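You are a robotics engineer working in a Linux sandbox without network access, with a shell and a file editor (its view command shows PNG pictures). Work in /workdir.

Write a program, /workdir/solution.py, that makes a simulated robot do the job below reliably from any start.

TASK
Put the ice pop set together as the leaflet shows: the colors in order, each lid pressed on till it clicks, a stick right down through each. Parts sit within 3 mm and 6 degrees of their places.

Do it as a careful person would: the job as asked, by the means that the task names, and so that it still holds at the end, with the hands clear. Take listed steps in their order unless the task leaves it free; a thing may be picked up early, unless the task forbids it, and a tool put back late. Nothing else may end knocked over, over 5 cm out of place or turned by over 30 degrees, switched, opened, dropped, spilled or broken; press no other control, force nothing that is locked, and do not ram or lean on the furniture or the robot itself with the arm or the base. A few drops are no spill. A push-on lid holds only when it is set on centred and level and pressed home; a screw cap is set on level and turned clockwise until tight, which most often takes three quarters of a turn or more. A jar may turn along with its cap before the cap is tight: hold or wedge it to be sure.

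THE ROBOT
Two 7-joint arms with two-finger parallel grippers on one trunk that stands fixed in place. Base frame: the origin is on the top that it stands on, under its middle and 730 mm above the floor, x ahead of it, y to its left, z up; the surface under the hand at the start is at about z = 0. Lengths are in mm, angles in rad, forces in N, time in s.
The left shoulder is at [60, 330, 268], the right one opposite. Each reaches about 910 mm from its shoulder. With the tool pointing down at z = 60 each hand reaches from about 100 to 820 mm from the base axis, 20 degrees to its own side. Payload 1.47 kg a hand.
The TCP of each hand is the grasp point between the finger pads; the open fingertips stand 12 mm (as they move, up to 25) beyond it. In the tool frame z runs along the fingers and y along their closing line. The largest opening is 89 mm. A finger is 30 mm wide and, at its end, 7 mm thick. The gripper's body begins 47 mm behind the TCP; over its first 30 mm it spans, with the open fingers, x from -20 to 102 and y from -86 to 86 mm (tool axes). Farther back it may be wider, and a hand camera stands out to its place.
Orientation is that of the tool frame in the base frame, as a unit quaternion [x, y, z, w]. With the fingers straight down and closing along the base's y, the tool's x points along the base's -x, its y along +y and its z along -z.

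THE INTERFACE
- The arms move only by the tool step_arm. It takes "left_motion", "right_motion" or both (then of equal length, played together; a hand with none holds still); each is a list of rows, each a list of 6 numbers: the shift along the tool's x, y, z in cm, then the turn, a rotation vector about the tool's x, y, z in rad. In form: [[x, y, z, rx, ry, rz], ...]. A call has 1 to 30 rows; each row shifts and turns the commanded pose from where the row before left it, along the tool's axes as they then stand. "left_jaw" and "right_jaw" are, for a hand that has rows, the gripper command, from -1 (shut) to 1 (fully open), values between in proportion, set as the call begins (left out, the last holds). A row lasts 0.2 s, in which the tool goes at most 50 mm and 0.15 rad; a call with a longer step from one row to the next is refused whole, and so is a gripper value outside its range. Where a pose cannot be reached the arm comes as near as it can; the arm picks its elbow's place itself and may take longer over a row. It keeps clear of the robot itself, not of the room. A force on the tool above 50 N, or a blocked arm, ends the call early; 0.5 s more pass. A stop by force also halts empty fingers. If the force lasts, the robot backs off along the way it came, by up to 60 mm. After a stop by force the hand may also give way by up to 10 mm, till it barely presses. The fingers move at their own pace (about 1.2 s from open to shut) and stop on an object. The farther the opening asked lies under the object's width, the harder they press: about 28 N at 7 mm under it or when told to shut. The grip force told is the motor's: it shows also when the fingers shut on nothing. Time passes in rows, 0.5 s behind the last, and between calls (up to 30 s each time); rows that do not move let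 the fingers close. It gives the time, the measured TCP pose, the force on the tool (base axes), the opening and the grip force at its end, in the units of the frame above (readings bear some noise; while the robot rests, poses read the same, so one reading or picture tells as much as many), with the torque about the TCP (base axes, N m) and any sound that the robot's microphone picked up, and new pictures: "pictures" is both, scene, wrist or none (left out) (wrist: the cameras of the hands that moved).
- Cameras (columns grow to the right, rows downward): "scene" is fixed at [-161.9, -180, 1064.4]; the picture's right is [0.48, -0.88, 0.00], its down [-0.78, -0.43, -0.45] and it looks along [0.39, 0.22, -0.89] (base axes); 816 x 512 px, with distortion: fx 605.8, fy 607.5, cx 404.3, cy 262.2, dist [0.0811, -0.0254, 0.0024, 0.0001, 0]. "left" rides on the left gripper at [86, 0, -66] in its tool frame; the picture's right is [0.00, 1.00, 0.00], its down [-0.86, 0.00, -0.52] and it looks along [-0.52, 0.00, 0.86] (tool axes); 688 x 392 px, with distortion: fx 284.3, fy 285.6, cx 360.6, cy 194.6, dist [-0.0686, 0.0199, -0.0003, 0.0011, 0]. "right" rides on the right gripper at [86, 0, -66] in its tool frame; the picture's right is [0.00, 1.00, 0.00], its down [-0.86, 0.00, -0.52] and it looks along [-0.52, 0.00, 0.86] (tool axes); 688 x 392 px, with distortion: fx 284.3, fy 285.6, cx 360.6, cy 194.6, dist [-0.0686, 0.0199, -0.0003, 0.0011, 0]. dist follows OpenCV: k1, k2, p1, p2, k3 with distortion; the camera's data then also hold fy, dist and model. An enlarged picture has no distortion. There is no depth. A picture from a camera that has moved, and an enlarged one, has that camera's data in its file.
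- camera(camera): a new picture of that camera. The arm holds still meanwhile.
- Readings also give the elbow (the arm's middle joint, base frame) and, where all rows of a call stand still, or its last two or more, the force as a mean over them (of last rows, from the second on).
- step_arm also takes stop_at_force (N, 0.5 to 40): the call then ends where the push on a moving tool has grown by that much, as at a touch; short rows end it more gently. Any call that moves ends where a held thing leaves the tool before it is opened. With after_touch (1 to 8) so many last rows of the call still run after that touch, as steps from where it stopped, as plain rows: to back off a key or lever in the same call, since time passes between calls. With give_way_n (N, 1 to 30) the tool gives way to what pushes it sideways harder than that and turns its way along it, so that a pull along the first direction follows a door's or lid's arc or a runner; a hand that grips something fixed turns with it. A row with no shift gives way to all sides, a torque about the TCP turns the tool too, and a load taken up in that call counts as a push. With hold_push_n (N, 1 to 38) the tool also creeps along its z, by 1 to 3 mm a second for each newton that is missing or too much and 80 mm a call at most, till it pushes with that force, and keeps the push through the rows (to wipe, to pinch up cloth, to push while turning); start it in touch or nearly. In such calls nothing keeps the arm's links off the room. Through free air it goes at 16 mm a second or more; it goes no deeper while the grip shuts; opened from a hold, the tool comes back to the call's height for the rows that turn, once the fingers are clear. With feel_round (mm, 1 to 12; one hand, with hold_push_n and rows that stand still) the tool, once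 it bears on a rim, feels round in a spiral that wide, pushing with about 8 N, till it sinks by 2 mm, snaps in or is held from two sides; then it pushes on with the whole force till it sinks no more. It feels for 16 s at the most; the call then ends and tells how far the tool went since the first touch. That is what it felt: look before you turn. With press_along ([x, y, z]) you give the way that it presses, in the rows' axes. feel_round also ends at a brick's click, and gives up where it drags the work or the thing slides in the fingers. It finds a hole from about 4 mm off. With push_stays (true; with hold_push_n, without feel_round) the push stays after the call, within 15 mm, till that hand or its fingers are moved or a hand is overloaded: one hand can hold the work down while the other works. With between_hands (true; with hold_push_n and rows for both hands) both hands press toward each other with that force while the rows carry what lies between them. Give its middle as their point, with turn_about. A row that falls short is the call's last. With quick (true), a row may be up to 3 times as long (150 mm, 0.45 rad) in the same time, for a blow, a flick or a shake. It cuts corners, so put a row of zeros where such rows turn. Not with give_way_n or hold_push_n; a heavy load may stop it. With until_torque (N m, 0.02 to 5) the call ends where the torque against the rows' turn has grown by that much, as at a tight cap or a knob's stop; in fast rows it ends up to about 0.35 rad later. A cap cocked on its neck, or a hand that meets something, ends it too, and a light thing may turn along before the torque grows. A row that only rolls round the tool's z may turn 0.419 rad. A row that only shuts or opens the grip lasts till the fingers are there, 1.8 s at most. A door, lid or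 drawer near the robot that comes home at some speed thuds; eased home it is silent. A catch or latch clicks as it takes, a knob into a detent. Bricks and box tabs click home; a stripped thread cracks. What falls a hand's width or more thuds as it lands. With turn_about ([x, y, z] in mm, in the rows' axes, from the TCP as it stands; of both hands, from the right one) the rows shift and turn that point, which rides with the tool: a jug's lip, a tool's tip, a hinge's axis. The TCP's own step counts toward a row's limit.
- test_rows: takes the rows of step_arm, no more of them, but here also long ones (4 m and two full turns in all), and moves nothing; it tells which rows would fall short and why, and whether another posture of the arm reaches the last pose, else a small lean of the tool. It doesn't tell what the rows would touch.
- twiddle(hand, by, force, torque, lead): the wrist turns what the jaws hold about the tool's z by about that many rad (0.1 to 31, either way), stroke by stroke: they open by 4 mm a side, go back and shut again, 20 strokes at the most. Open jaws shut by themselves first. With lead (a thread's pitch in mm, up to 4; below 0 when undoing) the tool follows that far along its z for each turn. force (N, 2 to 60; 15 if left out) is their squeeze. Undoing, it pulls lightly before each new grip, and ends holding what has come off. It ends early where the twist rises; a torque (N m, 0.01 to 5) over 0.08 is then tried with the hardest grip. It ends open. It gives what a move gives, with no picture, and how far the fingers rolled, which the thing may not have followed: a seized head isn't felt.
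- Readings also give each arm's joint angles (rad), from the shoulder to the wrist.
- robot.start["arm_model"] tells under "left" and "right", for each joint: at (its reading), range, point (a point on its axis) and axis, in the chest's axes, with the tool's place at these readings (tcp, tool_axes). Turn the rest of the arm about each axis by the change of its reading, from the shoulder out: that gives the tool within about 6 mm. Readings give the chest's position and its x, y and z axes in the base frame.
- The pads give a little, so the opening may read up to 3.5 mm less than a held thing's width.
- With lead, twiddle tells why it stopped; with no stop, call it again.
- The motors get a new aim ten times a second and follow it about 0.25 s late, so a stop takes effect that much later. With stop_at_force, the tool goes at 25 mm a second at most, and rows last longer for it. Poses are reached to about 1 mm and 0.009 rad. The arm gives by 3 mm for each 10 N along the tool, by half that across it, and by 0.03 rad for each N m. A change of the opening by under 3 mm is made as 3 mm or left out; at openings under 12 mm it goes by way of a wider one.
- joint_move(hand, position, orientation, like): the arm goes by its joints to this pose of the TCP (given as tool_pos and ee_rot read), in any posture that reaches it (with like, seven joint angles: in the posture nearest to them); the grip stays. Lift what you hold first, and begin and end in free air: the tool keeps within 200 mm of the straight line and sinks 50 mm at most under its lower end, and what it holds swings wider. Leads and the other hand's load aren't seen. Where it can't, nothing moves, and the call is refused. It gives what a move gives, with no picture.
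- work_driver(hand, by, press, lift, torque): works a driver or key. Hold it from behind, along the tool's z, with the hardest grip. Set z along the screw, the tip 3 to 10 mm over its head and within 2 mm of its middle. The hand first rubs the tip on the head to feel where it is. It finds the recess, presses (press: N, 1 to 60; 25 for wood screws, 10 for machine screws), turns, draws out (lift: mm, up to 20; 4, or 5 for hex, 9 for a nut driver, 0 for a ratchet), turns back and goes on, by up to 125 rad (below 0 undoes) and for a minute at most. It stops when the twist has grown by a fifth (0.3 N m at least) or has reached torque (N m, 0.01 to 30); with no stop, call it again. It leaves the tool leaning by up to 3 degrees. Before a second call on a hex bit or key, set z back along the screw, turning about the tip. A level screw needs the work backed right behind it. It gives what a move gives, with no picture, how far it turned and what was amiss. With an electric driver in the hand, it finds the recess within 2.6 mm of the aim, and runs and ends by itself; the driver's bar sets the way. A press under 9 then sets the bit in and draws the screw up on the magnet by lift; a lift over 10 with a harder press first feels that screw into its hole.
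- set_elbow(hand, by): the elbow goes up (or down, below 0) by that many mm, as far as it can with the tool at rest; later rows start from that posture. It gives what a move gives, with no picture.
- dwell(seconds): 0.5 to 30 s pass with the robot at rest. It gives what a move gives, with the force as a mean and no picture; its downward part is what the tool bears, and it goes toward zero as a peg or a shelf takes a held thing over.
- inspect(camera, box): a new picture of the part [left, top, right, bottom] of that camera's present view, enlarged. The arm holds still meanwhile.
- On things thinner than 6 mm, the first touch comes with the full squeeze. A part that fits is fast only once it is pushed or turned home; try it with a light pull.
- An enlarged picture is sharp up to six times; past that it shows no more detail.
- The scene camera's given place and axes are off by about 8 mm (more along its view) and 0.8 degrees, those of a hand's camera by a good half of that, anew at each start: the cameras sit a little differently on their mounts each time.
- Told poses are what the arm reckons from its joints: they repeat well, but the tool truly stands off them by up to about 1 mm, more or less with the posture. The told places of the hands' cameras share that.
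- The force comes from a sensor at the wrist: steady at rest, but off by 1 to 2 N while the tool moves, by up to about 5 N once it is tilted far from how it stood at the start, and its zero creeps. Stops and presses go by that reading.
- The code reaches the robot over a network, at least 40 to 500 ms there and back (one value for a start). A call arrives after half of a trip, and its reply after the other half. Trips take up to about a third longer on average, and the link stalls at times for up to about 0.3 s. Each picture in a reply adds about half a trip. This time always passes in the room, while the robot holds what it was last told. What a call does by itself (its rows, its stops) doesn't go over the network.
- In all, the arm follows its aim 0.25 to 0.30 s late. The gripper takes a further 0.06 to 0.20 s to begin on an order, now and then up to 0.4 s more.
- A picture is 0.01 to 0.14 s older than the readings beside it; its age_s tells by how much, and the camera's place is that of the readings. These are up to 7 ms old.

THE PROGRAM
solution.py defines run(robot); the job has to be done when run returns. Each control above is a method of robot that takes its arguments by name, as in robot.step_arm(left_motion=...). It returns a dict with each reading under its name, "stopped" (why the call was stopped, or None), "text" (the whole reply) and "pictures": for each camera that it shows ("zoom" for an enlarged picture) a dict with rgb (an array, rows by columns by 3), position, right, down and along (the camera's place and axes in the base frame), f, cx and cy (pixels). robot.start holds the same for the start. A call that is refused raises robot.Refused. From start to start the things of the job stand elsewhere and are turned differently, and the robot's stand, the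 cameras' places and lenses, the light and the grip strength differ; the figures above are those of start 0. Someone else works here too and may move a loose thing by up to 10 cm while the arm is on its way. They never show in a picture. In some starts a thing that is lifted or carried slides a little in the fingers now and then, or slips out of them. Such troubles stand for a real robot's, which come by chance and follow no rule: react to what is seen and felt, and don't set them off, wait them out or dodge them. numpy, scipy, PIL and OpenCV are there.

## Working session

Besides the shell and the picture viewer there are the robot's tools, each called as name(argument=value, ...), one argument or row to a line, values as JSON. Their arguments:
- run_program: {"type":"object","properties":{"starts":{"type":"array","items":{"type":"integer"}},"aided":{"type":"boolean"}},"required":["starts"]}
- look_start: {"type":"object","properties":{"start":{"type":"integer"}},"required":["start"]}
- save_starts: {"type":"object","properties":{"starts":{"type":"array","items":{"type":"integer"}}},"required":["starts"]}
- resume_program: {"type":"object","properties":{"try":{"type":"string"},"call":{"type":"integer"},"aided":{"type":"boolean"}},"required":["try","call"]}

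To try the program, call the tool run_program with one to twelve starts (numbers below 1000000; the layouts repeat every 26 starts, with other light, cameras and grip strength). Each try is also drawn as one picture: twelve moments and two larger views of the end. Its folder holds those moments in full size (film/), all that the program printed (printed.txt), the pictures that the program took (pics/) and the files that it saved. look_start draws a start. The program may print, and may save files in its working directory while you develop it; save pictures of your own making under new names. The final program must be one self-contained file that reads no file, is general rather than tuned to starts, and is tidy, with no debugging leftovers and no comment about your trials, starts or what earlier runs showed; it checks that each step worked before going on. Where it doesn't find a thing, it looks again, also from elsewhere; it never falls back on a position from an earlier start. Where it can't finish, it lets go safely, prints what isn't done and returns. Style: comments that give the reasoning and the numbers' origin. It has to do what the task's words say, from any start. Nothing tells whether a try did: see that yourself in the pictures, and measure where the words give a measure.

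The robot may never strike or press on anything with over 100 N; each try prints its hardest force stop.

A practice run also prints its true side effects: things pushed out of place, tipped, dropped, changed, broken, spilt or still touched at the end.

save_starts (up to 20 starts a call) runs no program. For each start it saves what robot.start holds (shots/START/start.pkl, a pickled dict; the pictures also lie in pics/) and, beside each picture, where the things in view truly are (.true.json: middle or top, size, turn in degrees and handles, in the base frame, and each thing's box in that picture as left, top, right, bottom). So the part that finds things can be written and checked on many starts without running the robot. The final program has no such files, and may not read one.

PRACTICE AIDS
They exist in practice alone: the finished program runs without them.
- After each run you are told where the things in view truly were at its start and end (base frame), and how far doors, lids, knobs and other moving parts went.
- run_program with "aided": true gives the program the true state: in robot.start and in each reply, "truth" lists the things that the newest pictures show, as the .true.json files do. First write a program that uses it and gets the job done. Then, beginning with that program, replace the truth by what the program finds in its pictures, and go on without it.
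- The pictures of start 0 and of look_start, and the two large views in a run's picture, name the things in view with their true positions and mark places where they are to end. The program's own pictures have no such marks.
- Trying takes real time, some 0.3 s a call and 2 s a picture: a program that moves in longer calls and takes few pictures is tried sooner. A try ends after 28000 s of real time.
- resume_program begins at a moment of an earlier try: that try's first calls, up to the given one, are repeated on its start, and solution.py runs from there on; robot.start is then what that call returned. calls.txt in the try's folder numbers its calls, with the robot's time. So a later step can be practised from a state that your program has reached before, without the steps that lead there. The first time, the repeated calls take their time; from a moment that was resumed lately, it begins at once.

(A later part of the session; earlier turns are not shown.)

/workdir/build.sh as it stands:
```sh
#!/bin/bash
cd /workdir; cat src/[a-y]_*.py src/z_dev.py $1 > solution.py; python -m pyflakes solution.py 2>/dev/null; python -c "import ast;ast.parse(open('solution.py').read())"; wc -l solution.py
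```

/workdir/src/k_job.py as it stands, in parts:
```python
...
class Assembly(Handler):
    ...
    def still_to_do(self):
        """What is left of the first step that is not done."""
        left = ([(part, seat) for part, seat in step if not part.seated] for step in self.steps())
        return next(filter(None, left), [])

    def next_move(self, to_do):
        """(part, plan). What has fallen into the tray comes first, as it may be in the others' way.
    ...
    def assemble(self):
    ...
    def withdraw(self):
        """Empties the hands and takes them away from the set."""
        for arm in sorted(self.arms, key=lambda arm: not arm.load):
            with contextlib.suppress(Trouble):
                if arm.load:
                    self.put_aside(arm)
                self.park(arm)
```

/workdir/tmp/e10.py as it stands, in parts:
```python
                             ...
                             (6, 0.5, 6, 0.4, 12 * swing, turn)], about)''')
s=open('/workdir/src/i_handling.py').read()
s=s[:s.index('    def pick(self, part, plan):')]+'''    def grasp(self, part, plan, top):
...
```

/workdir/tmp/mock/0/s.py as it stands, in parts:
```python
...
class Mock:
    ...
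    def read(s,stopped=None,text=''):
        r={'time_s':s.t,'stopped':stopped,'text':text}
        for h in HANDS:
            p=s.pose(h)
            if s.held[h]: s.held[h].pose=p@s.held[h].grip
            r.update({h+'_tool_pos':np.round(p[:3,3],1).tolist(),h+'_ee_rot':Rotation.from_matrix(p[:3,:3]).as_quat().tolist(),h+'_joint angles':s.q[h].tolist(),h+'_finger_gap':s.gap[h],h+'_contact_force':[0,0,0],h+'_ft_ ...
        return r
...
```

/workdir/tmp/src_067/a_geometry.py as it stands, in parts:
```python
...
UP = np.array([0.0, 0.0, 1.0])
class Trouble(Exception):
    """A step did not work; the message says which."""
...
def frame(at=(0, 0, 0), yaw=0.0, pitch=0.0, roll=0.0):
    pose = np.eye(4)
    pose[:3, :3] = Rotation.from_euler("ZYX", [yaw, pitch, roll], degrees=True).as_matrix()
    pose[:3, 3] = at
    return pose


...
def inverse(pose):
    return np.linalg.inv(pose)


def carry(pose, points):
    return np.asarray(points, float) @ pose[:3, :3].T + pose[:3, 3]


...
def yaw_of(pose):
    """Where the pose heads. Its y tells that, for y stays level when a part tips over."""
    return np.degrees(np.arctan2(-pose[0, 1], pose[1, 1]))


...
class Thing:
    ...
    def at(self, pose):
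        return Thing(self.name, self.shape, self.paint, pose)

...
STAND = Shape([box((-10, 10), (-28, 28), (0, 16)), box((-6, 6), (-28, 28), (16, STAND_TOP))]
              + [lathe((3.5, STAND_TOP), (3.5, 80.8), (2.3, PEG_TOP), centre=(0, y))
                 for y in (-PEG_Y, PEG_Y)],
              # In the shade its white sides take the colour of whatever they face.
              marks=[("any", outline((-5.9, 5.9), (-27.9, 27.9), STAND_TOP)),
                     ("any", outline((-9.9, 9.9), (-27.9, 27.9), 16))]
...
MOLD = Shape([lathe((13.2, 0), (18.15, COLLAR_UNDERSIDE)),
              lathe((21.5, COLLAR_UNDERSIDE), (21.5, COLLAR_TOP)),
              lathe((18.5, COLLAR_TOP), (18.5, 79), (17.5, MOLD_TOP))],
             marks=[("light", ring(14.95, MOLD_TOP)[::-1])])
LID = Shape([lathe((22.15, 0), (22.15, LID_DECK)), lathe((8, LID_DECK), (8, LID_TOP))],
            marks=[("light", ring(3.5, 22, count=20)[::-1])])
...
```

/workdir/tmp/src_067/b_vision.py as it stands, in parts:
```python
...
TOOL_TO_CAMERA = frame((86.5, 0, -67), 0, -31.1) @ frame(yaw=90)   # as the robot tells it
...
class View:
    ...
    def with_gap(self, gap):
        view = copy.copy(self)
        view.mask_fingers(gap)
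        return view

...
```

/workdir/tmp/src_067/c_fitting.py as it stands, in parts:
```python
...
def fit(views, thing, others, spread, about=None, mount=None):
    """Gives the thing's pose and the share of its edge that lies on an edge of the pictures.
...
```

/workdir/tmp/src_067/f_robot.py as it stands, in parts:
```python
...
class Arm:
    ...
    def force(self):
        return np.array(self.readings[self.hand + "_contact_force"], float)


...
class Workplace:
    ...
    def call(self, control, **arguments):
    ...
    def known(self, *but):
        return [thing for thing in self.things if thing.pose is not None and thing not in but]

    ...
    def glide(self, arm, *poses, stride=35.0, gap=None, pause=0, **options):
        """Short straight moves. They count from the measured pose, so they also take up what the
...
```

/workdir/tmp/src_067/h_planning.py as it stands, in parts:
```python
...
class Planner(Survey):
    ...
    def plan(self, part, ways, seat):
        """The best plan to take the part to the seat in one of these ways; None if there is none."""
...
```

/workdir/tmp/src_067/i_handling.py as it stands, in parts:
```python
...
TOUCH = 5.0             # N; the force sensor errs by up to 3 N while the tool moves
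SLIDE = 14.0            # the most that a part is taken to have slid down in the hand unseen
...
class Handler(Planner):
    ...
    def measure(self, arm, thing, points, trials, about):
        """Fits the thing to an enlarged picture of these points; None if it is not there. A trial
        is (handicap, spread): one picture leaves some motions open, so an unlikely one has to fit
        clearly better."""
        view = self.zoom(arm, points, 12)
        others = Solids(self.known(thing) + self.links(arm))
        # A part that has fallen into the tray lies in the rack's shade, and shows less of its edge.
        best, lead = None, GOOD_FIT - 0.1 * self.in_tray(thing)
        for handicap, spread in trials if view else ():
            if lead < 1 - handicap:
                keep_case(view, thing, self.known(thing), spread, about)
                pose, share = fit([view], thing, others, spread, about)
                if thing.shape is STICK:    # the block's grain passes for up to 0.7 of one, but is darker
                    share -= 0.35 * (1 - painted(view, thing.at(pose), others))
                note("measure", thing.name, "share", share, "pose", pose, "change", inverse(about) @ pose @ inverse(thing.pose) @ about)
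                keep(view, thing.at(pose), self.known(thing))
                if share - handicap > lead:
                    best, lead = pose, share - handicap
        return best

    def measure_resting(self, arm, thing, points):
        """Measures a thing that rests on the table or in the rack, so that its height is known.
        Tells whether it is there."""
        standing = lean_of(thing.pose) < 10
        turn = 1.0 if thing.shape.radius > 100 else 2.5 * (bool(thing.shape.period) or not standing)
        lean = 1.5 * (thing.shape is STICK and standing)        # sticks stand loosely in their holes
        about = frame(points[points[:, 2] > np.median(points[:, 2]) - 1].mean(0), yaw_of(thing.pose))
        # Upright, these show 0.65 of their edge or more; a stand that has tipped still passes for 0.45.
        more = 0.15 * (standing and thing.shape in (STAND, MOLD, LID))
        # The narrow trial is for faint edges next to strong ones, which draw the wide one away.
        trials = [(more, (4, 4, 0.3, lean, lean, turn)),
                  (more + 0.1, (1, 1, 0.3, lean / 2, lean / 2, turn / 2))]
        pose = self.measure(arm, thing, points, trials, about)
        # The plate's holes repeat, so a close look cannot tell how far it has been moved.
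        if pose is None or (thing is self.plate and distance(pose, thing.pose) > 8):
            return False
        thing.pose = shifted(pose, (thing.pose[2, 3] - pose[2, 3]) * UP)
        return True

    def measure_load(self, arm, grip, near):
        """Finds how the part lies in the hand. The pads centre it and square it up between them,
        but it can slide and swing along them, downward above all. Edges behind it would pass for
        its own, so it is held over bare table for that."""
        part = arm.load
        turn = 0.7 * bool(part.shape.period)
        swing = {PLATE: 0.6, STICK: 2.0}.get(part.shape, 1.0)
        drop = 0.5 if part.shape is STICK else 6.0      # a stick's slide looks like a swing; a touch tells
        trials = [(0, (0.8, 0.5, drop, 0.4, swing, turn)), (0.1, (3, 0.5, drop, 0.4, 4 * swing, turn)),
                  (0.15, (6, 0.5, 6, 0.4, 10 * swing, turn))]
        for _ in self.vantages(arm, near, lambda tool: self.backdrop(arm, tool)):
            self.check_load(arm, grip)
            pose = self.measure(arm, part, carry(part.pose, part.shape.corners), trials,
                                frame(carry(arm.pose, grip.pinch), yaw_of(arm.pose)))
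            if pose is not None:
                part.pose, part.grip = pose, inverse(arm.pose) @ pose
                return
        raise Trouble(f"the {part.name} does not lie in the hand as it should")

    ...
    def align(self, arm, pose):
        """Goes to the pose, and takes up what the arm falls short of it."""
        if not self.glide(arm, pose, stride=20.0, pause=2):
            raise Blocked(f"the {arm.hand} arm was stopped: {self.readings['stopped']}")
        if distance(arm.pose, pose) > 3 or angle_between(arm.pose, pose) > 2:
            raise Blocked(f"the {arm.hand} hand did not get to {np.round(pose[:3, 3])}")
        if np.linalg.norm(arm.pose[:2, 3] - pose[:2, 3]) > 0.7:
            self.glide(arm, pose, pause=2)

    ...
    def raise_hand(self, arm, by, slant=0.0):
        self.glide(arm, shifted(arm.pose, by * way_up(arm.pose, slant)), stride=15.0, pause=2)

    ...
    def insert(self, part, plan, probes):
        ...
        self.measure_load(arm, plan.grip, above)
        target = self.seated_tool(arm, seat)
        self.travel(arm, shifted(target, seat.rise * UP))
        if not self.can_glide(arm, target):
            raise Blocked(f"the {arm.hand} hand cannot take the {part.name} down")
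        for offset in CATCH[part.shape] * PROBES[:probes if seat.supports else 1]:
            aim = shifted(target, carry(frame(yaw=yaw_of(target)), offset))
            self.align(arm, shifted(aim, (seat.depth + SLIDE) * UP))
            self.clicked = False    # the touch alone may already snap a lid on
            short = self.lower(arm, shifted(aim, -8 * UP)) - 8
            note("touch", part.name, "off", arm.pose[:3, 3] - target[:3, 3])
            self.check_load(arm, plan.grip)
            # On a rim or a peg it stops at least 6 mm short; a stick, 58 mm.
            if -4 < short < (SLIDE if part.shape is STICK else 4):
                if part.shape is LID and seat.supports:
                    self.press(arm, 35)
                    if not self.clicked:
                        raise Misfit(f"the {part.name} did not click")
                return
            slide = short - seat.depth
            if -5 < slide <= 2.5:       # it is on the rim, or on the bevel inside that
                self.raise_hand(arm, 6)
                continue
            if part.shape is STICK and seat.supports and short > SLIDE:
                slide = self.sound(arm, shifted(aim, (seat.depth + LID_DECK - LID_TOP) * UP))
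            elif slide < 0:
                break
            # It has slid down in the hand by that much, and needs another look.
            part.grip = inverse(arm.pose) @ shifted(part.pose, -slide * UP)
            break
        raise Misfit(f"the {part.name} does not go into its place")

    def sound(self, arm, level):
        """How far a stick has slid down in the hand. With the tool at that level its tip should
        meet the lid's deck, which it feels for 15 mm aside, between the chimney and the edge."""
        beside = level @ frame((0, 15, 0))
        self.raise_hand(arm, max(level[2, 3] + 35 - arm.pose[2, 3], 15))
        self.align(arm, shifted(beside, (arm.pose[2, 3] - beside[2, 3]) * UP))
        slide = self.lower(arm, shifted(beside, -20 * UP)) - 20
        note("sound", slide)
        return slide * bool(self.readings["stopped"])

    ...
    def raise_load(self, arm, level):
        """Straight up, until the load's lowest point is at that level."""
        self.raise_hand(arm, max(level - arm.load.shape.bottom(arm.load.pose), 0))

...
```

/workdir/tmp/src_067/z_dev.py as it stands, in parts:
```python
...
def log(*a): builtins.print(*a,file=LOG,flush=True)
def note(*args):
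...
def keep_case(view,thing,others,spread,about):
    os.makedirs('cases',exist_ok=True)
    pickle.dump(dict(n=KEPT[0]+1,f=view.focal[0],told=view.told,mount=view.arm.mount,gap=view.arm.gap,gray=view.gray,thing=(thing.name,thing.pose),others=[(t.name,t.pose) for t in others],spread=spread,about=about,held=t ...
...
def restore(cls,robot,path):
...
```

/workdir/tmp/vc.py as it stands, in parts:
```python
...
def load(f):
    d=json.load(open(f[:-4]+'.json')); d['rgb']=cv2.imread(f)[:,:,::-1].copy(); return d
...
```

```bash
cd /workdir; python - <<'E'
p='src/i_handling.py'; s=open(p).read()
def rep(a,b):
    global s
    assert s.count(a)==1,a
    s=s.replace(a,b)
rep('''        is (handicap, spread): one picture leaves some motions open, so an unlikely one has to fit
        clearly better."""''','''        is (handicap, spread) and maybe a motion to start from: one picture leaves some motions open,
        so an unlikely one has to fit clearly better."""''')
rep('''        for handicap, spread in trials if view else ():
            if lead < 1 - handicap:
                keep_case(view, thing, self.known(thing), spread, about)
                pose, share = fit([view], thing, others, spread, about)
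''','''        for handicap, spread, *motion in trials if view else ():
            if lead < 1 - handicap:
                keep_case(view, thing, self.known(thing), spread, about)
                guess = thing.at(about @ motion[0] @ inverse(about) @ thing.pose) if motion else thing
                pose, share = fit([view], guess, others, spread, about)
''')
rep('''        # Upright, these show 0.65 of their edge or more; a stand that has tipped still passes for 0.45.
        more = 0.15 * (standing and thing.shape in (STAND, MOLD, LID))
''','''        # Upright, these show 0.65 of their edge or more; a stand that has tipped still passes for 0.45,
        # and a tray that has been moved along its sides for 0.55.
        more = 0.15 * (standing and thing.shape in (STAND, MOLD, LID)) + 0.22 * (thing is self.tray)
''')
rep('''                  (0.15, (6, 0.5, 6, 0.4, 10 * swing, turn))]
''','''                  (0.15, (6, 0.5, 6, 0.4, 10 * swing, turn))]
        if part.shape is STAND:     # held so deep that it stays in after a long slide, and then swings
            trials += [(0.05, (1, 0.5, 3, 0.4, 3, turn), frame(-slide * UP, pitch=angle))
                       for slide in (8, 16) for angle in (-8, 0, 8)]
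''')
rep('''        """Goes to the pose, and takes up what the arm falls short of it."""
        if not self.glide(arm, pose, stride=20.0, pause=2):
''','''        """Goes gently to the pose, and takes up what the arm falls short of it."""
        if not self.glide(arm, pose, stride=20.0, pause=2, stop_at_force=3 * TOUCH):
''')
rep('''            self.clicked = False    # the touch alone may already snap a lid on
''','''            weight = -arm.force[2]
            self.clicked = False    # the touch alone may already snap a lid on
''')
rep('''            slide = short - seat.depth
            if -5 < slide <= 2.5:       # it is on the rim, or on the bevel inside that
                self.raise_hand(arm, 6)
                continue
''','''            self.back_off(arm, weight)
            slide = short - seat.depth
            if -5 < slide <= 2.5:       # it was on the rim, or on the bevel inside that
                continue
''')
rep('''    def sound(self, arm, level):''','''    def back_off(self, arm, weight):
        """Lifts the load off what it has met. A stand that has jammed askew in its socket takes the
        tray's end along, which weighs 1.7 N; it is rocked about its foot until that drops back."""
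        self.raise_hand(arm, 6)
        level, foot = arm.pose, frame(arm.load.pose[:3, 3], yaw_of(arm.pose))
        for angle in (5, -5, 10, -10, 15, -15) * (arm.load.shape is STAND):
            if -arm.force[2] < weight + 1.2:
                break
            note("rock", angle, arm.force, weight)
            self.glide(arm, foot @ frame(pitch=angle) @ inverse(foot) @ level, stop_at_force=2 * TOUCH)
            self.glide(arm, level, pause=2)

    def sound(self, arm, level):''')
open(p,'w').write(s)
E
cat > tmp/main_r.py <<'E'
def run(robot):
    import traceback
    w=restore(Assembly,robot,'/workdir/runs/068_start147/cp_070.pkl')
    m=w.measure; w.measure=lambda arm,thing,points,trials,about: m(arm,thing,points,trials[:3] if len(w.failed)==0 and not hasattr(w,'did') else trials,about)
    b=w.back_off
    def bo(*a): b(*a); w.did=1
    w.back_off=bo
    al=w.align
    def align(arm,pose):
        if hasattr(w,'did'): return al(arm,pose)
        w.glide(arm, pose, stride=20.0, pause=2)
        if np.linalg.norm(arm.pose[:2, 3] - pose[:2, 3]) > 0.7: w.glide(arm, pose, pause=2)
    w.align=align
    mv=w.move
    def move(part,plan):
        if part is w.plate: raise Trouble('test over')
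        mv(part,plan)
    w.move=move
    try:
        w.assemble(); w.withdraw()
    except Exception:
        log(traceback.format_exc()); print(traceback.format_exc()[-300:])
E
./build.sh tmp/main_r.py; cat tmp/callno.py; sed -n 60,92p runs/068_start147/calls.txt | tr '\n' ';'; grep -n "CHECKPOINT 70" -B6 runs/068_start147/log.txt | cut -c1-100; grep "^   #6[0-9]\|^   #7[01]" runs/068_start147/log.txt | cut -c1-50
```

```text
2636 solution.py
# callno.py RUN N : number in calls.txt of log call N
import sys,re
run,n=sys.argv[1],int(sys.argv[2]); L=open(f'/workdir/runs/{run}/log.txt').read().split('\n')
t=[l for l in L if l.startswith('CHECKPOINT %d '%n)][0].split()[-3]; print(t)
C=open(f'/workdir/runs/{run}/calls.txt').read().split('\n')
for l in C:
    m=re.findall(r'\d+\.\d+',l)
    if m and abs(float(m[0])-float(t))<3: print(l[:110])
60 138.7 s dwell;61 138.8 s inspect;62 141.3 s joint_move;63 142.5 s dwell;64 142.7 s inspect;65 174.8 s joint_move;66 176.0 s dwell;67 176.2 s camera;68 181.7 s joint_move;69 182.9 s dwell;70 183.1 s camera;71 190.8 s step_arm;72 197.2 s joint_move;73 198.3 s dwell;74 198.6 s inspect;75 200.1 s joint_move;76 200.3 s test_rows;77 202.0 s step_arm;78 202.3 s inspect;79 205.5 s step_arm;80 207.3 s step_arm;81 209.9 s step_arm;82 210.4 s test_rows;83 213.5 s joint_move;84 215.3 s joint_move;85 219.2 s joint_move;86 220.4 s dwell;87 220.6 s inspect;88 222.1 s joint_move;89 224.2 s joint_move;90 225.4 s dwell;91 225.6 s inspect;92 228.0 s joint_move;113-   #65 t=174.8 joint l [284.8, 459.9, 374.9] F [0.5, 0.2, -0.2] gap 9.4 q [-0.03, -0.63, -0.01, 
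114-   #67 camera left 
115-   #68 t=181.7 joint l [406.3, 529.9, 374.8] F [-0.1, 0.1, 0.4] gap 9.4 q [-0.76, -0.19, -0.06, 
116-   #70 camera left 
117-fits 0.48 [147.7, 404.5, -0.0, 73.7, 0.0, 0.0] 0.49
118-identify stand 0.43 0.49 [147.7, 404.5, -0.0, 73.7, 0.0, 0.0]
119:CHECKPOINT 70 survey t 182.9 cpu 73
   #61 inspect left [217, 55, 505, 218]
   #62 t=141.3 joint l [448.3, 7.9, 264.6] F [-0.3
   #64 inspect left [150, 0, 597, 255]
   #65 t=174.8 joint l [284.8, 459.9, 374.9] F [0.
   #67 camera left 
   #68 t=181.7 joint l [406.3, 529.9, 374.8] F [-0
   #70 camera left 
   #71 t=190.8 step_ l [406.3, 529.9, 374.7] F [-0
   #600 t=1360.9 joint r [260.4, 15.9, 375.1] F [-
   #601 t=1362.2 step_ r [260.4, 15.9, 375.0] F [-
   #603 camera right 
   #604 t=1366.9 joint r [260.9, 16.4, 374.6] F [-
   #606 camera right 
   #607 t=1374.4 joint l [-186.4, 535.2, 559.3] F 
   #608 t=1379.6 joint r [164.4, 56.3, 375.5] F [-
   #610 camera right 
   #611 t=1384.5 joint r [398.5, -242.9, 434.8] F 
   #612 t=1386.8 joint r [267.3, -530.9, 489.3] F 
   #613 t=1389.2 joint r [21.9, -545.9, 539.5] F [
   #614 t=1392.2 joint l [186.2, 590.5, 470.9] F [
   #615 t=1394.5 joint l [310.4, 262.4, 374.8] F [
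   #617 camera left 
   #618 t=1408.3 joint l [316.6, 137.2, 244.7] F [
   #620 inspect left [301, 109, 419, 175]
   #621 t=1413.2 joint l [242.9, 134.5, 259.9] F [
   #623 inspect left [257, 66, 464, 184]
   #624 t=1418.1 joint l [168.3, 137.1, 244.4] F [
   #626 inspect left [300, 107, 419, 174]
   #627 t=1421.7 joint l [241.9, 140.8, 260.3] F [
   #629 inspect left [258, 67, 464, 184]
   #630 t=1454.5 step_ r [22.1, -546.0, 539.5] F [
   #631 t=1458.0 joint l [314.6, 404.7, 410.7] F [
   #632 t=1460.4 joint l [97.6, 546.9, 540.1] F [-
   #633 t=1463.2 joint r [321.1, -581.7, 437.6] F 
   #634 t=1466.0 joint r [505.6, -235.6, 299.4] F 
   #635 t=1468.9 joint r [245.0, 124.4, 147.1] F [
   #637 inspect right [201, 87, 520, 268]
   #638 t=1472.9 joint r [247.1, 89.4, 196.8] F [-
   #640 inspect right [239, 116, 481, 253]
   #641 t=1477.4 joint l [210.1, 589.4, 400.6] F [
   #642 t=1478.6 joint r [173.9, 118.6, 146.1] F [
   #644 inspect right [85, 88, 402, 268]
   #645 t=1481.7 step_ r [173.9, 118.8, 146.9] F [
   #646 t=1483.1 step_ r [173.9, 118.8, 146.9] F [
   #647 t=1485.8 joint r [480.3, -201.3, 295.2] F 
   #648 t=1488.7 joint r [329.2, -565.0, 433.6] F 
   #649 t=1491.6 joint r [22.3, -547.1, 540.0] F [
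   #650 t=1494.4 joint l [331.7, 399.3, 383.4] F [
   #651 t=1496.4 joint l [289.6, 194.6, 375.0] F [
   #652 t=1498.3 joint l [127.0, 79.7, 374.5] F [-
   #654 camera left 
   #655 t=1502.0 joint l [276.6, 201.0, 413.8] F [
   #656 t=1504.0 joint l [298.2, 386.4, 454.5] F [
   #657 t=1506.1 joint l [188.1, 525.9, 497.3] F [
   #658 t=1508.0 joint l [21.4, 547.2, 540.0] F [-
   #659 t=1510.8 joint r [267.7, -548.6, 486.8] F 
   #660 t=1512.8 joint r [419.5, -286.5, 431.1] F 
   #661 t=1515.6 joint r [260.2, 16.0, 374.9] F [-
   #662 t=1517.0 step_ r [260.2, 16.0, 374.9] F [-
   #664 camera right 
   #665 t=1521.6 joint r [261.2, 16.3, 375.2] F [-
   #667 camera right 
   #668 t=1529.0 joint l [-186.3, 535.3, 560.0] F 
   #669 t=1534.2 joint r [163.6, 56.4, 374.6] F [-
   #671 camera right 
   #672 t=1539.1 joint r [398.3, -243.1, 433.6] F 
   #673 t=1541.2 joint r [266.8, -530.7, 489.2] F 
   #674 t=1543.5 joint r [21.8, -545.9, 540.0] F [
   #675 t=1545.9 joint l [187.1, 591.4, 470.5] F [
   #676 t=1548.1 joint l [310.9, 262.6, 374.6] F [
   #678 camera left 
   #679 t=1562.9 joint l [316.9, 135.9, 243.7] F [
   #681 inspect left [301, 107, 419, 174]
   #682 t=1567.4 joint l [242.4, 132.5, 260.0] F [
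   #684 inspect left [256, 66, 464, 184]
   #685 t=1572.7 joint l [169.2, 135.5, 244.2] F [
   #687 inspect left [302, 107, 420, 174]
   #688 t=1576.3 joint l [242.7, 138.9, 260.3] F [
   #690 inspect left [258, 67, 464, 184]
   #691 t=1609.2 step_ l [242.3, 138.9, 260.1] F [
   #692 t=1610.7 joint l [242.8, 135.6, 146.4] F [
   #694 inspect left [211, 94, 510, 265]
   #695 t=1613.9 joint l [241.0, 171.1, 197.3] F [
   #697 inspect left [247, 123, 474, 252]
   #698 t=1617.2 joint l [312.8, 141.1, 146.3] F [
   #700 inspect left [101, 96, 398, 265]
   #701 t=1620.3 step_ l [312.9, 141.0, 146.7] F [
   #702 t=1621.6 step_ l [312.9, 141.0, 146.7] F [
   #703 t=1623.4 joint l [211.1, 73.1, 248.8] F [-
   #704 t=1624.9 joint l [126.9, 79.0, 375.1] F [-
   #705 t=1626.2 step_ l [126.9, 79.0, 374.9] F [-
   #707 camera left 
   #708 t=1630.0 joint l [277.7, 200.9, 414.4] F [
   #709 t=1632.0 joint l [298.5, 386.1, 455.0] F [
   #710 t=1634.0 joint l [188.5, 525.9, 497.0] F [
   #711 t=1635.9 joint l [21.4, 546.9, 539.8] F [-
   #712 t=1638.7 joint r [266.4, -548.6, 487.2] F 
   #713 t=1640.7 joint r [419.8, -287.4, 430.9] F 
   #714 t=1643.4 joint r [260.2, 15.8, 375.6] F [-
   #716 camera right 
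   #717 t=1648.0 joint r [260.2, 16.3, 375.2] F [-
   #719 camera right 
```

```bash
cd /workdir; cat > tmp/main_r.py <<'E'
def run(robot):
    import traceback
    D='/workdir/runs/068_start147/'
    w=restore(Assembly,robot,D+'cp_070.pkl'); arm=w.arms[0]
    w.stands.sort(key=lambda stand: carry(inverse(w.tray.pose), stand.middle)[0])
    now=dict(robot.start); part,plan=w.next_move(w.still_to_do()); note('plan',plan.arm.hand,plan.grip.tilt,plan.pick,plan.place)
    w.readings.update({k:v for k,v in now.items() if k!='pictures'}); w.call('dwell',seconds=0.5); w.arms[1].parked=True; arm.view=arm.view.with_gap(arm.gap)
    c=pickle.load(open(D+'cases/006.pkl','rb')); tool=c['told']@inverse(TOOL_TO_CAMERA)
    w.tray.pose=frame((303.4,-24,0),-85.2)
    jam=now['time_s']>230
    part.former=part.pose; part.grip=inverse(tool)@(frame((326.9,184.8,95.8),94.8) if jam else c['thing'][1]); arm.load=part; part.pose=arm.pose@part.grip
    mv=w.move
    def move(part,plan):
        if part is w.plate: raise Trouble('test over')
        mv(part,plan)
    w.move=move
    try:
        if jam:
            w.back_off(arm,-0.3); w.raise_load(arm, plan.seat.pose[2, 3] + plan.seat.rise)
        w.pick=lambda *a: None
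        mv(part,plan); del w.pick
        w.assemble(); w.withdraw()
    except Exception:
        log(traceback.format_exc()); print(traceback.format_exc()[-300:])
E
./build.sh tmp/main_r.py; sed -n 92,98p runs/068_start147/calls.txt
```

```text
2638 solution.py
92 228.0 s joint_move
93 228.2 s test_rows
94 230.2 s step_arm
95 231.9 s step_arm
96 233.3 s step_arm
97 235.4 s step_arm
98 237.6 s step_arm
```

resume_program(
  try="068_start147",
  call=96,
)

```text
start 147: the program ran to its end; ended at 1234 s after 504 calls; force stops 0; side effects: none; picture: runs/069_start147/film.png
truly, at the start (base frame, mm): drip tray middle [303.0, -24.0, 9.0], turned -86.0 degrees; end stand middle [472.0, 229.0, 41.0], turned -130.0 degrees; rack plate middle [464.0, -19.0, 5.0], turned -85.0 degrees; red pop mold middle [344.0, 420.0, 40.0], turned -61.0 degrees; wooden stick middle [492.0, -218.0, 73.0], turned -112.0 degrees; orange pop mold middle [186.0, -18.0, 40.0], turned -51.0 degrees; wooden stick middle [478.0, -251.0, 73.0], turned -112.0 degrees; yellow pop mold middle [269.0, 192.0, 40.0], turned 109.0 degrees; wooden stick middle [465.0, -285.0, 73.0], turned -112.0 degrees; green pop mold middle [258.0, 342.0, 40.0], turned 104.0 degrees; wooden stick middle [451.0, -318.0, 73.0], turned -112.0 degrees; purple pop mold middle [165.0, 179.0, 40.0], turned 78.0 degrees; wooden stick middle [438.0, -351.0, 73.0], turned -112.0 degrees; red mold lid middle [303.0, -309.0, 12.0], turned -86.0 degrees; orange mold lid middle [152.0, -446.0, 12.0], turned 144.0 degrees; yellow mold lid middle [200.0, -287.0, 12.0], turned -81.0 degrees
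truly, at the end (base frame, mm): drip tray middle [343.0, 89.0, 9.0], turned -103.0 degrees; end stand middle [374.0, 223.0, 45.0], turned 77.0 degrees; end stand middle [312.0, -46.0, 45.0], turned -103.0 degrees; rack plate middle [464.0, -19.0, 5.0], turned -85.0 degrees; red pop mold middle [344.0, 420.0, 40.0], turned -61.0 degrees; wooden stick middle [492.0, -218.0, 73.0], turned -112.0 degrees; orange pop mold middle [186.0, -18.0, 40.0], turned -51.0 degrees; wooden stick middle [478.0, -251.0, 73.0], turned -112.0 degrees; yellow pop mold middle [267.0, 319.0, 18.0], turned -46.0 degrees; wooden stick middle [465.0, -285.0, 73.0], turned -112.0 degrees; green pop mold middle [250.0, 346.0, 40.0], turned 108.0 degrees; wooden stick middle [451.0, -318.0, 73.0], turned -112.0 degrees; purple pop mold middle [165.0, 179.0, 40.0], turned 78.0 degrees; wooden stick middle [438.0, -351.0, 73.0], turned -112.0 degrees; red mold lid middle [303.0, -309.0, 12.0], turned -86.0 degrees; orange mold lid middle [152.0, -446.0, 12.0], turned 144.0 degrees
Recovering: the left hand no longer reaches the place of the stand.
Recovering: the right hand no longer reaches the place of the stand.
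Recovering: the left hand no longer reaches the place of the stand.
Recovering: the tray is not where it was.
w.withdraw()
    ~~~~~~~~~~^^
  File "solution.py", line 2476, in assemble
    self.move(part, plan)
    ~~~~~~~~~^^^^^^^^^^^^
  File "solution.py", line 2628, in move
    if part is w.plate: raise Trouble('test over')
                        ^^^^^^^^^^^^^^^^^^^^^^^^^^
<run_path>.Trouble: test over
```

```bash
cd /workdir; head -50 runs/069_start147/log.txt | cut -c1-190; python tmp/sm.py 069 | cut -c1-1500
```

```text
   #71 camera left 
   #72 camera right 
plan left 30 [150.2, 403.7, 71.1, 163.7, -30.0, -180.0] [293.0, 113.1, 75.1, -175.2, -30.0, -180.0]
   #74 t=239.7 step_ l [302.3, 114.6, 100.8] F [-0.2, 0.8, -0.8] gap 12.1 q [0.54, 0.06, -0.01, 2.37, 0.33, 1.18, -2.73]   
   #75 t=242.1 step_ l [302.4, 114.5, 176.7] F [0.1, 1.2, -1.5] gap 12.1 q [0.53, -0.07, -0.01, 2.28, 0.3, 1.4, -2.66]   
PLAN stand left tilt 30 width 12 cost 57.60  [150.2, 403.7, 71.1, 163.7, -30.0, -180.0] [293.0, 113.1, 75.1, -175.2, -30.0, -180.0]
vantage [0.0, -70.0, 50.0] 0.73 40.00
   #76 t=243.4 joint l [286.9, 182.8, 221.0] F [0.2, 0.7, -1.8] gap 12.1 q [0.38, -0.27, -0.01, 2.34, 0.22, 1.56, -2.74]   
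   #78 inspect left [182, 165, 399, 288]
measure tray share 0.29 pose [301.0, -24.2, -0.0, -83.9, 0.0, -0.0] change [0.1, -5.4, -0.0, 1.3, 0.0, -0.0]
      fit picture 1
measure tray share 0.15 pose [300.5, -24.2, -0.0, -85.0, 0.0, -0.0] change [-0.1, -3.2, -0.0, 0.2, 0.0, -0.0]
      fit picture 2
vantage [0.0, 70.0, 50.0] 0.73 40.00
   #79 t=246.5 joint l [299.2, 43.1, 221.0] F [0.1, 1.0, 0.0] gap 12.1 q [0.51, -0.02, 0.15, 2.09, 0.35, 1.48, -2.51]   
   #81 inspect left [310, 164, 527, 287]
measure tray share 0.48 pose [301.1, -25.0, 0.0, -83.3, -0.0, 0.0] change [1.1, -6.9, 0.0, 1.9, -0.0, 0.0]
      fit picture 3
measure tray share 0.18 pose [300.0, -24.3, 0.0, -85.8, -0.0, 0.0] change [-0.0, -2.0, 0.0, -0.6, -0.0, 0.0]
      fit picture 4
vantage [-100.0, 0.0, 50.0] 0.69 40.00
   #82 t=249.3 joint l [393.4, 121.6, 220.5] F [0.2, 0.5, 0.3] gap 12.1 q [0.38, 0.12, 0.03, 1.91, 0.24, 1.57, -2.7]   
   #84 inspect left [245, 71, 464, 196]
measure tray share 0.26 pose [300.1, -24.2, -0.0, -83.2, 0.0, 0.0] change [0.3, -8.1, -0.0, 2.0, 0.0, 0.0]
      fit picture 5
measure tray share 0.05 pose [299.5, -24.3, 0.0, -86.0, -0.0, -0.0] change [-0.1, -2.1, 0.0, -0.8, -0.0, -0.0]
      fit picture 6
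TROUBLE in place the tray is not where it was
   #85 t=252.4 step_ l [392.9, 121.4, 220.7] F [0.1, 0.6, 0.3] gap 12.1 q [0.38, 0.12, 0.03, 1.92, 0.24, 1.57, -2.7]   
   #86 t=256.7 joint l [396.9, 613.4, 399.8] F [-0.6, 0.3, -0.1] gap 12.1 q [-0.59, -0.1, -0.1, 1.66, -0.01, 1.58, 0.01]   
   #87 t=258.7 joint r [202.2, -562.4, 501.6] F [-0.5, 0.5, 0.1] gap 10.5 q [-0.87, -0.47, -0.02, 1.67, -0.14, 1.99, 0.49]   
   #88 t=260.7 joint r [369.2, -413.4, 461.5] F [-0.5, 0.3, 0.4] gap 10.5 q [-0.05, -0.37, -0.01, 1.74, -0.26, 1.87, 0.96]   
   #89 t=262.8 joint r [376.1, -151.9, 419.0] F [-0.2, 0.5, 0.0] gap 10.5 q [0.82, -0.28, -0.03, 1.82, -0.39, 1.74, 1.44]   
   #90 t=265.4 joint r [164.1, 55.8, 374.7] F [0.0, 0.2, 0.7] gap 10.5 q [1.54, -0.2, 0.07, 1.9, -0.5, 1.61, 1.89]   
   #92 camera right 
   #93 t=269.0 joint r [260.2, 16.6, 375.4] F [-0.7, 0.1, 0.2] gap 10.5 q [1.4, -0.19, -0.03, 1.89, -0.52, 1.62, 1.91]   
   #95 camera right 
   #96 t=273.6 joint r [190.3, -104.7, 374.8] F [-0.1, 0.8, -0.1] gap 10.5 q [1.02, -1.23, 0.01, 2.64, 0.02, 1.19, -0.02]   
   #98 camera right 
fits 0.73 [295.8, 76.8, 0.0, -86.2, -0.0, -0.0] 0.56
identify tray 0.70 0.56 [295.8, 76.8, 0.0, -86.2, -0.0, -0.0]
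TROUBLE the left hand no longer reaches the place of the stand
   #99 t=277.2 step_ l [397.0, 613.2, 399.9] F [-0.6, 0.4, 0.2] gap 12.1 q [-0.59, -0.1, -0.1, 1.66, -0.01, 1.58, 0.01]   
   #100 t=279.5 joint r [304.6, -299.9, 436.3] F [-0.4, 0.4, 0.6] gap 10.5 q [0.1, -1.0, 0.0, 2.29, 0.02, 1.5, -0.02]   
   #101 t=281.5 joint r [220.8, -499.0, 492.4] F [-0.3, 1.0, 0.5] gap 10.5 q [-0.79, -0.78, -0.01, 1.94, -0.0, 1.8, 0.01]   
   #102 t=283.5 joint r [21.4, -546.8, 539.5] F [-0.3, 0.5, 0.5] gap 10.5 q [-1.73, -0.56, -0.01, 1.6, -0.0, 2.1, 0.01]   
   #103 t=286.1 joint l [440.1, 367.6, 185.2] F [-0.5, 0.4, 0.2] gap 12.1 q [-0.12, -0.24, 0.02, 2.43, 0.0, 0.96, 1.47]   
   #104 t=290.9 step_ l [440.2, 367.9, 95.5] F [-0.7, 0.8, 1.5] gap 12.1 q [-0.12, -0.06, 0.02, 2.54, 0.0, 0.66, 1.47] {'stop_at_force': 5.0} stopped in row 21 (left hand): the force on the 
   #105 t=292.3 step_ l [440.4, 367.7, 95.5] F [-0.3, 0.8, 1.0] gap 12.1 q [-0.12, -0.06, 0.02, 2.54, -0.0, 0.66, 1.48] {'stop_at_force': 5.0} stopped in row 3 (left hand): the force on the 
   #106 t=293.8 step_ l [440.4, 367.5, 95.4] F [-0.7, 0.2, 0.6] gap 32.0 q [-0.12, -0.06, 0.02, 2.54, 0.01, 0.67, 1.46] {'left_jaw': -0.277027027027027}  
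069_start147:  a<30 [#84 tray missing] [#98 left hand no longer reaches place of stand] a>30 [#156 tray missing] [#171 right hand no longer reaches place of stand] a<-15 [#242 tray missing] [#258 left hand no longer reaches place of stand] a<30 [#327 tray missing] [#355 tray missing] [#383 tray missing] a>~ a<-30 [#494 tray missing] [#532 stand misfit] a<
  END #574 <run_path>.Trouble: test over
  low: #78 tray 0.29; #81 tray 0.48; #84 tray 0.26; #150 tray 0.36; #153 tray 0.26; #156 tray 0.44; #156 tray 0.37; #239 tray 0.35; #321 tray 0.41; #327 tray 0.34; #349 tray 0.34; #355 tray 0.32; #377 tray 0.38; #383 tray 0.30
   t 1233.2 cpu 187
```

View /workdir/runs/069_start147/film.png

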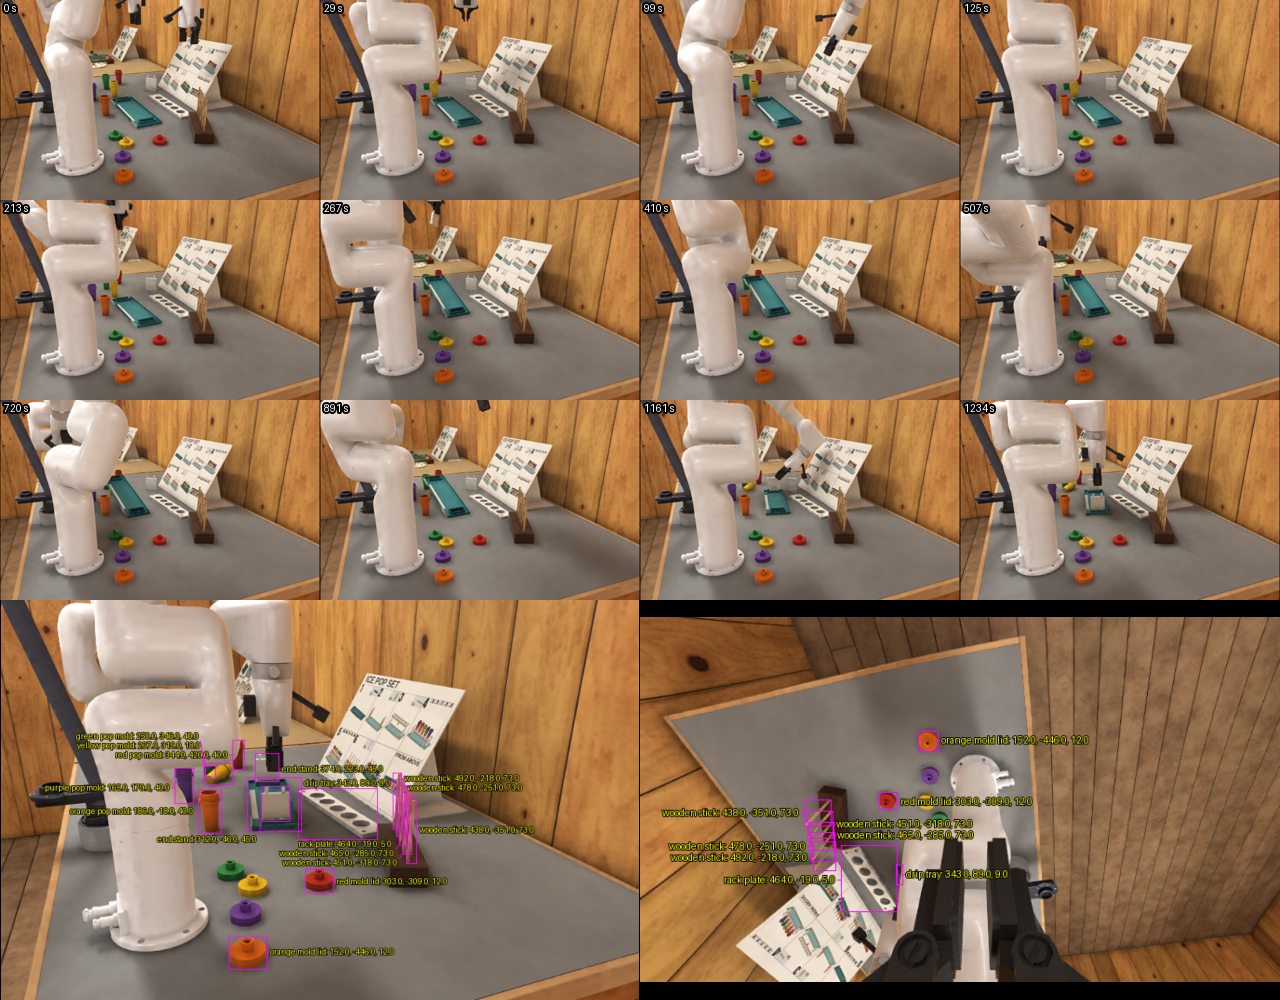

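```bash
cd /workdir; python - <<'E'
p='src/i_handling.py'; s=open(p).read()
def rep(a,b):
    global s
    assert s.count(a)==1,a
    s=s.replace(a,b)
rep('''        self.raise_hand(arm, 6)
        level, foot''','''        self.raise_hand(arm, SLIDE)
        level, foot''')
rep("weight + 1.2:","weight + 0.9:")
open(p,'w').write(s)
E
./build.sh tmp/main_r.py
```

```text
2638 solution.py
```

resume_program(
  try="068_start147",
  call=96,
)

```text
start 147: the program ran to its end; ended at 537 s after 186 calls; force stops 0; side effects: none; picture: runs/070_start147/film.png
truly, at the start (base frame, mm): drip tray middle [303.0, -24.0, 9.0], turned -86.0 degrees; end stand middle [472.0, 229.0, 41.0], turned -130.0 degrees; rack plate middle [464.0, -19.0, 5.0], turned -85.0 degrees; red pop mold middle [344.0, 420.0, 40.0], turned -61.0 degrees; wooden stick middle [492.0, -218.0, 73.0], turned -112.0 degrees; orange pop mold middle [186.0, -18.0, 40.0], turned -51.0 degrees; wooden stick middle [478.0, -251.0, 73.0], turned -112.0 degrees; yellow pop mold middle [269.0, 192.0, 40.0], turned 109.0 degrees; wooden stick middle [465.0, -285.0, 73.0], turned -112.0 degrees; green pop mold middle [258.0, 342.0, 40.0], turned 104.0 degrees; wooden stick middle [451.0, -318.0, 73.0], turned -112.0 degrees; purple pop mold middle [165.0, 179.0, 40.0], turned 78.0 degrees; wooden stick middle [438.0, -351.0, 73.0], turned -112.0 degrees; red mold lid middle [303.0, -309.0, 12.0], turned -86.0 degrees; orange mold lid middle [152.0, -446.0, 12.0], turned 144.0 degrees; yellow mold lid middle [200.0, -287.0, 12.0], turned -81.0 degrees
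truly, at the end (base frame, mm): drip tray middle [307.0, -19.0, 9.0], turned -86.0 degrees; end stand middle [317.0, -157.0, 45.0], turned 94.0 degrees; end stand middle [297.0, 119.0, 45.0], turned 94.0 degrees; rack plate middle [464.0, -19.0, 5.0], turned -85.0 degrees; red pop mold middle [344.0, 420.0, 40.0], turned -61.0 degrees; wooden stick middle [492.0, -218.0, 73.0], turned -112.0 degrees; orange pop mold middle [186.0, -18.0, 40.0], turned -51.0 degrees; wooden stick middle [478.0, -251.0, 73.0], turned -112.0 degrees; yellow pop mold middle [269.0, 192.0, 40.0], turned 109.0 degrees; wooden stick middle [465.0, -285.0, 73.0], turned -112.0 degrees; green pop mold middle [258.0, 342.0, 40.0], turned 104.0 degrees; wooden stick middle [451.0, -318.0, 73.0], turned -112.0 degrees; purple pop mold middle [165.0, 179.0, 40.0], turned 78.0 degrees; wooden stick middle [438.0, -351.0, 73.0], turned -112.0 degrees; red mold lid middle [303.0, -309.0, 12.0], turned -86.0 degrees; orange mold lid middle [152.0, -446.0, 12.0], turned 144.0 degrees
Recovering: the stand does not go into its place.
w.withdraw()
    ~~~~~~~~~~^^
  File "solution.py", line 2476, in assemble
    self.move(part, plan)
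    ~~~~~~~~~^^^^^^^^^^^^
  File "solution.py", line 2628, in move
    if part is w.plate: raise Trouble('test over')
                        ^^^^^^^^^^^^^^^^^^^^^^^^^^
<run_path>.Trouble: test over
```

resume_program(
  try="068_start147",
  call=85,
)

```text
start 147: the program ran to its end; ended at 1735 s after 778 calls; force stops 0; side effects: none; picture: runs/071_start147/film.png
truly, at the start (base frame, mm): drip tray middle [303.0, -24.0, 9.0], turned -86.0 degrees; end stand middle [472.0, 229.0, 41.0], turned -130.0 degrees; rack plate middle [464.0, -19.0, 5.0], turned -85.0 degrees; red pop mold middle [344.0, 420.0, 40.0], turned -61.0 degrees; wooden stick middle [492.0, -218.0, 73.0], turned -112.0 degrees; orange pop mold middle [186.0, -18.0, 40.0], turned -51.0 degrees; wooden stick middle [478.0, -251.0, 73.0], turned -112.0 degrees; yellow pop mold middle [269.0, 192.0, 40.0], turned 109.0 degrees; wooden stick middle [465.0, -285.0, 73.0], turned -112.0 degrees; green pop mold middle [258.0, 342.0, 40.0], turned 104.0 degrees; wooden stick middle [451.0, -318.0, 73.0], turned -112.0 degrees; purple pop mold middle [165.0, 179.0, 40.0], turned 78.0 degrees; wooden stick middle [438.0, -351.0, 73.0], turned -112.0 degrees; red mold lid middle [303.0, -309.0, 12.0], turned -86.0 degrees; orange mold lid middle [152.0, -446.0, 12.0], turned 144.0 degrees; yellow mold lid middle [200.0, -287.0, 12.0], turned -81.0 degrees
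truly, at the end (base frame, mm): drip tray middle [302.0, -24.0, 9.0], turned -85.0 degrees; end stand middle [292.0, 114.0, 45.0], turned -85.0 degrees; end stand middle [109.0, 90.0, 41.0], turned 180.0 degrees; rack plate middle [464.0, -19.0, 5.0], turned -85.0 degrees; red pop mold middle [344.0, 420.0, 40.0], turned -61.0 degrees; wooden stick middle [492.0, -218.0, 73.0], turned -112.0 degrees; orange pop mold middle [186.0, -18.0, 40.0], turned -51.0 degrees; wooden stick middle [478.0, -251.0, 73.0], turned -112.0 degrees; yellow pop mold middle [269.0, 192.0, 40.0], turned 109.0 degrees; wooden stick middle [465.0, -285.0, 73.0], turned -112.0 degrees; green pop mold middle [258.0, 342.0, 40.0], turned 104.0 degrees; wooden stick middle [451.0, -318.0, 73.0], turned -112.0 degrees; purple pop mold middle [165.0, 179.0, 40.0], turned 78.0 degrees; wooden stick middle [438.0, -351.0, 73.0], turned -112.0 degrees; red mold lid middle [303.0, -309.0, 12.0], turned -86.0 degrees; orange mold lid middle [152.0, -446.0, 12.0], turned 144.0 degrees
ing: the right arm was stopped: stopped in row 2 (right hand): the force on the tool changed by as much as was asked; the commanded pose now lies on the row's line, as far along as the tool got.
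Recovering: the right arm was stopped: stopped in row 2 (right hand): the force on the tool changed by as much as was asked; the commanded pose now lies on the row's line, as far along as the tool got.
Recovering: the right arm was stopped: stopped in row 2 (right hand): the force on the tool changed by as much as was asked; the commanded pose now lies on the row's line, as far along as the tool got.
Recovering: the right arm was stopped: stopped in row 2 (right hand): the force on the tool changed by as much as was asked; the commanded pose now lies on the row's line, as far along as the tool got.
Recovering: the left arm was stopped: stopped in row 2 (left hand): the force on the tool changed by as much as was asked; the commanded pose now lies on the row's line, as far along as the tool got.
Recovering: the left arm was stopped: stopped in row 2 (left hand): the force on the tool changed by as much as was asked; the commanded pose now lies on the row's line, as far along as the tool got.
Recovering: the right arm was stopped: stopped in row 2 (right hand): the force on the tool changed by as much as was asked; the commanded pose now lies on the row's line, as far along as the tool got.
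Recovering: the left arm was stopped: stopped in row 2 (left hand): the force on the tool changed by as much as was asked; the commanded pose now lies on the row's line, as far along as the tool got.
Recovering: the left arm was stopped: stopped in row 2 (left hand): the force on the tool changed by as much as was asked; the commanded pose now lies on the row's line, as far along as the tool got.
Recovering: the right arm was stopped: stopped in row 2 (right hand): the force on the tool changed by as much as was asked; the commanded pose now lies on the row's line, as far along as the tool got.
Recovering: the right arm was stopped: stopped in row 2 (right hand): the force on the tool changed by as much as was asked; the commanded pose now lies on the row's line, as far along as the tool got.
Traceback (most recent call last):
  File "solution.py", line 2636, in run
    w.assemble(); w.withdraw()
    ~~~~~~~~~~^^
  File "solution.py", line 2475, in assemble
    raise Trouble(f"the {part.name} would not go into its place")
<run_path>.Trouble: the stand would not go into its place
```

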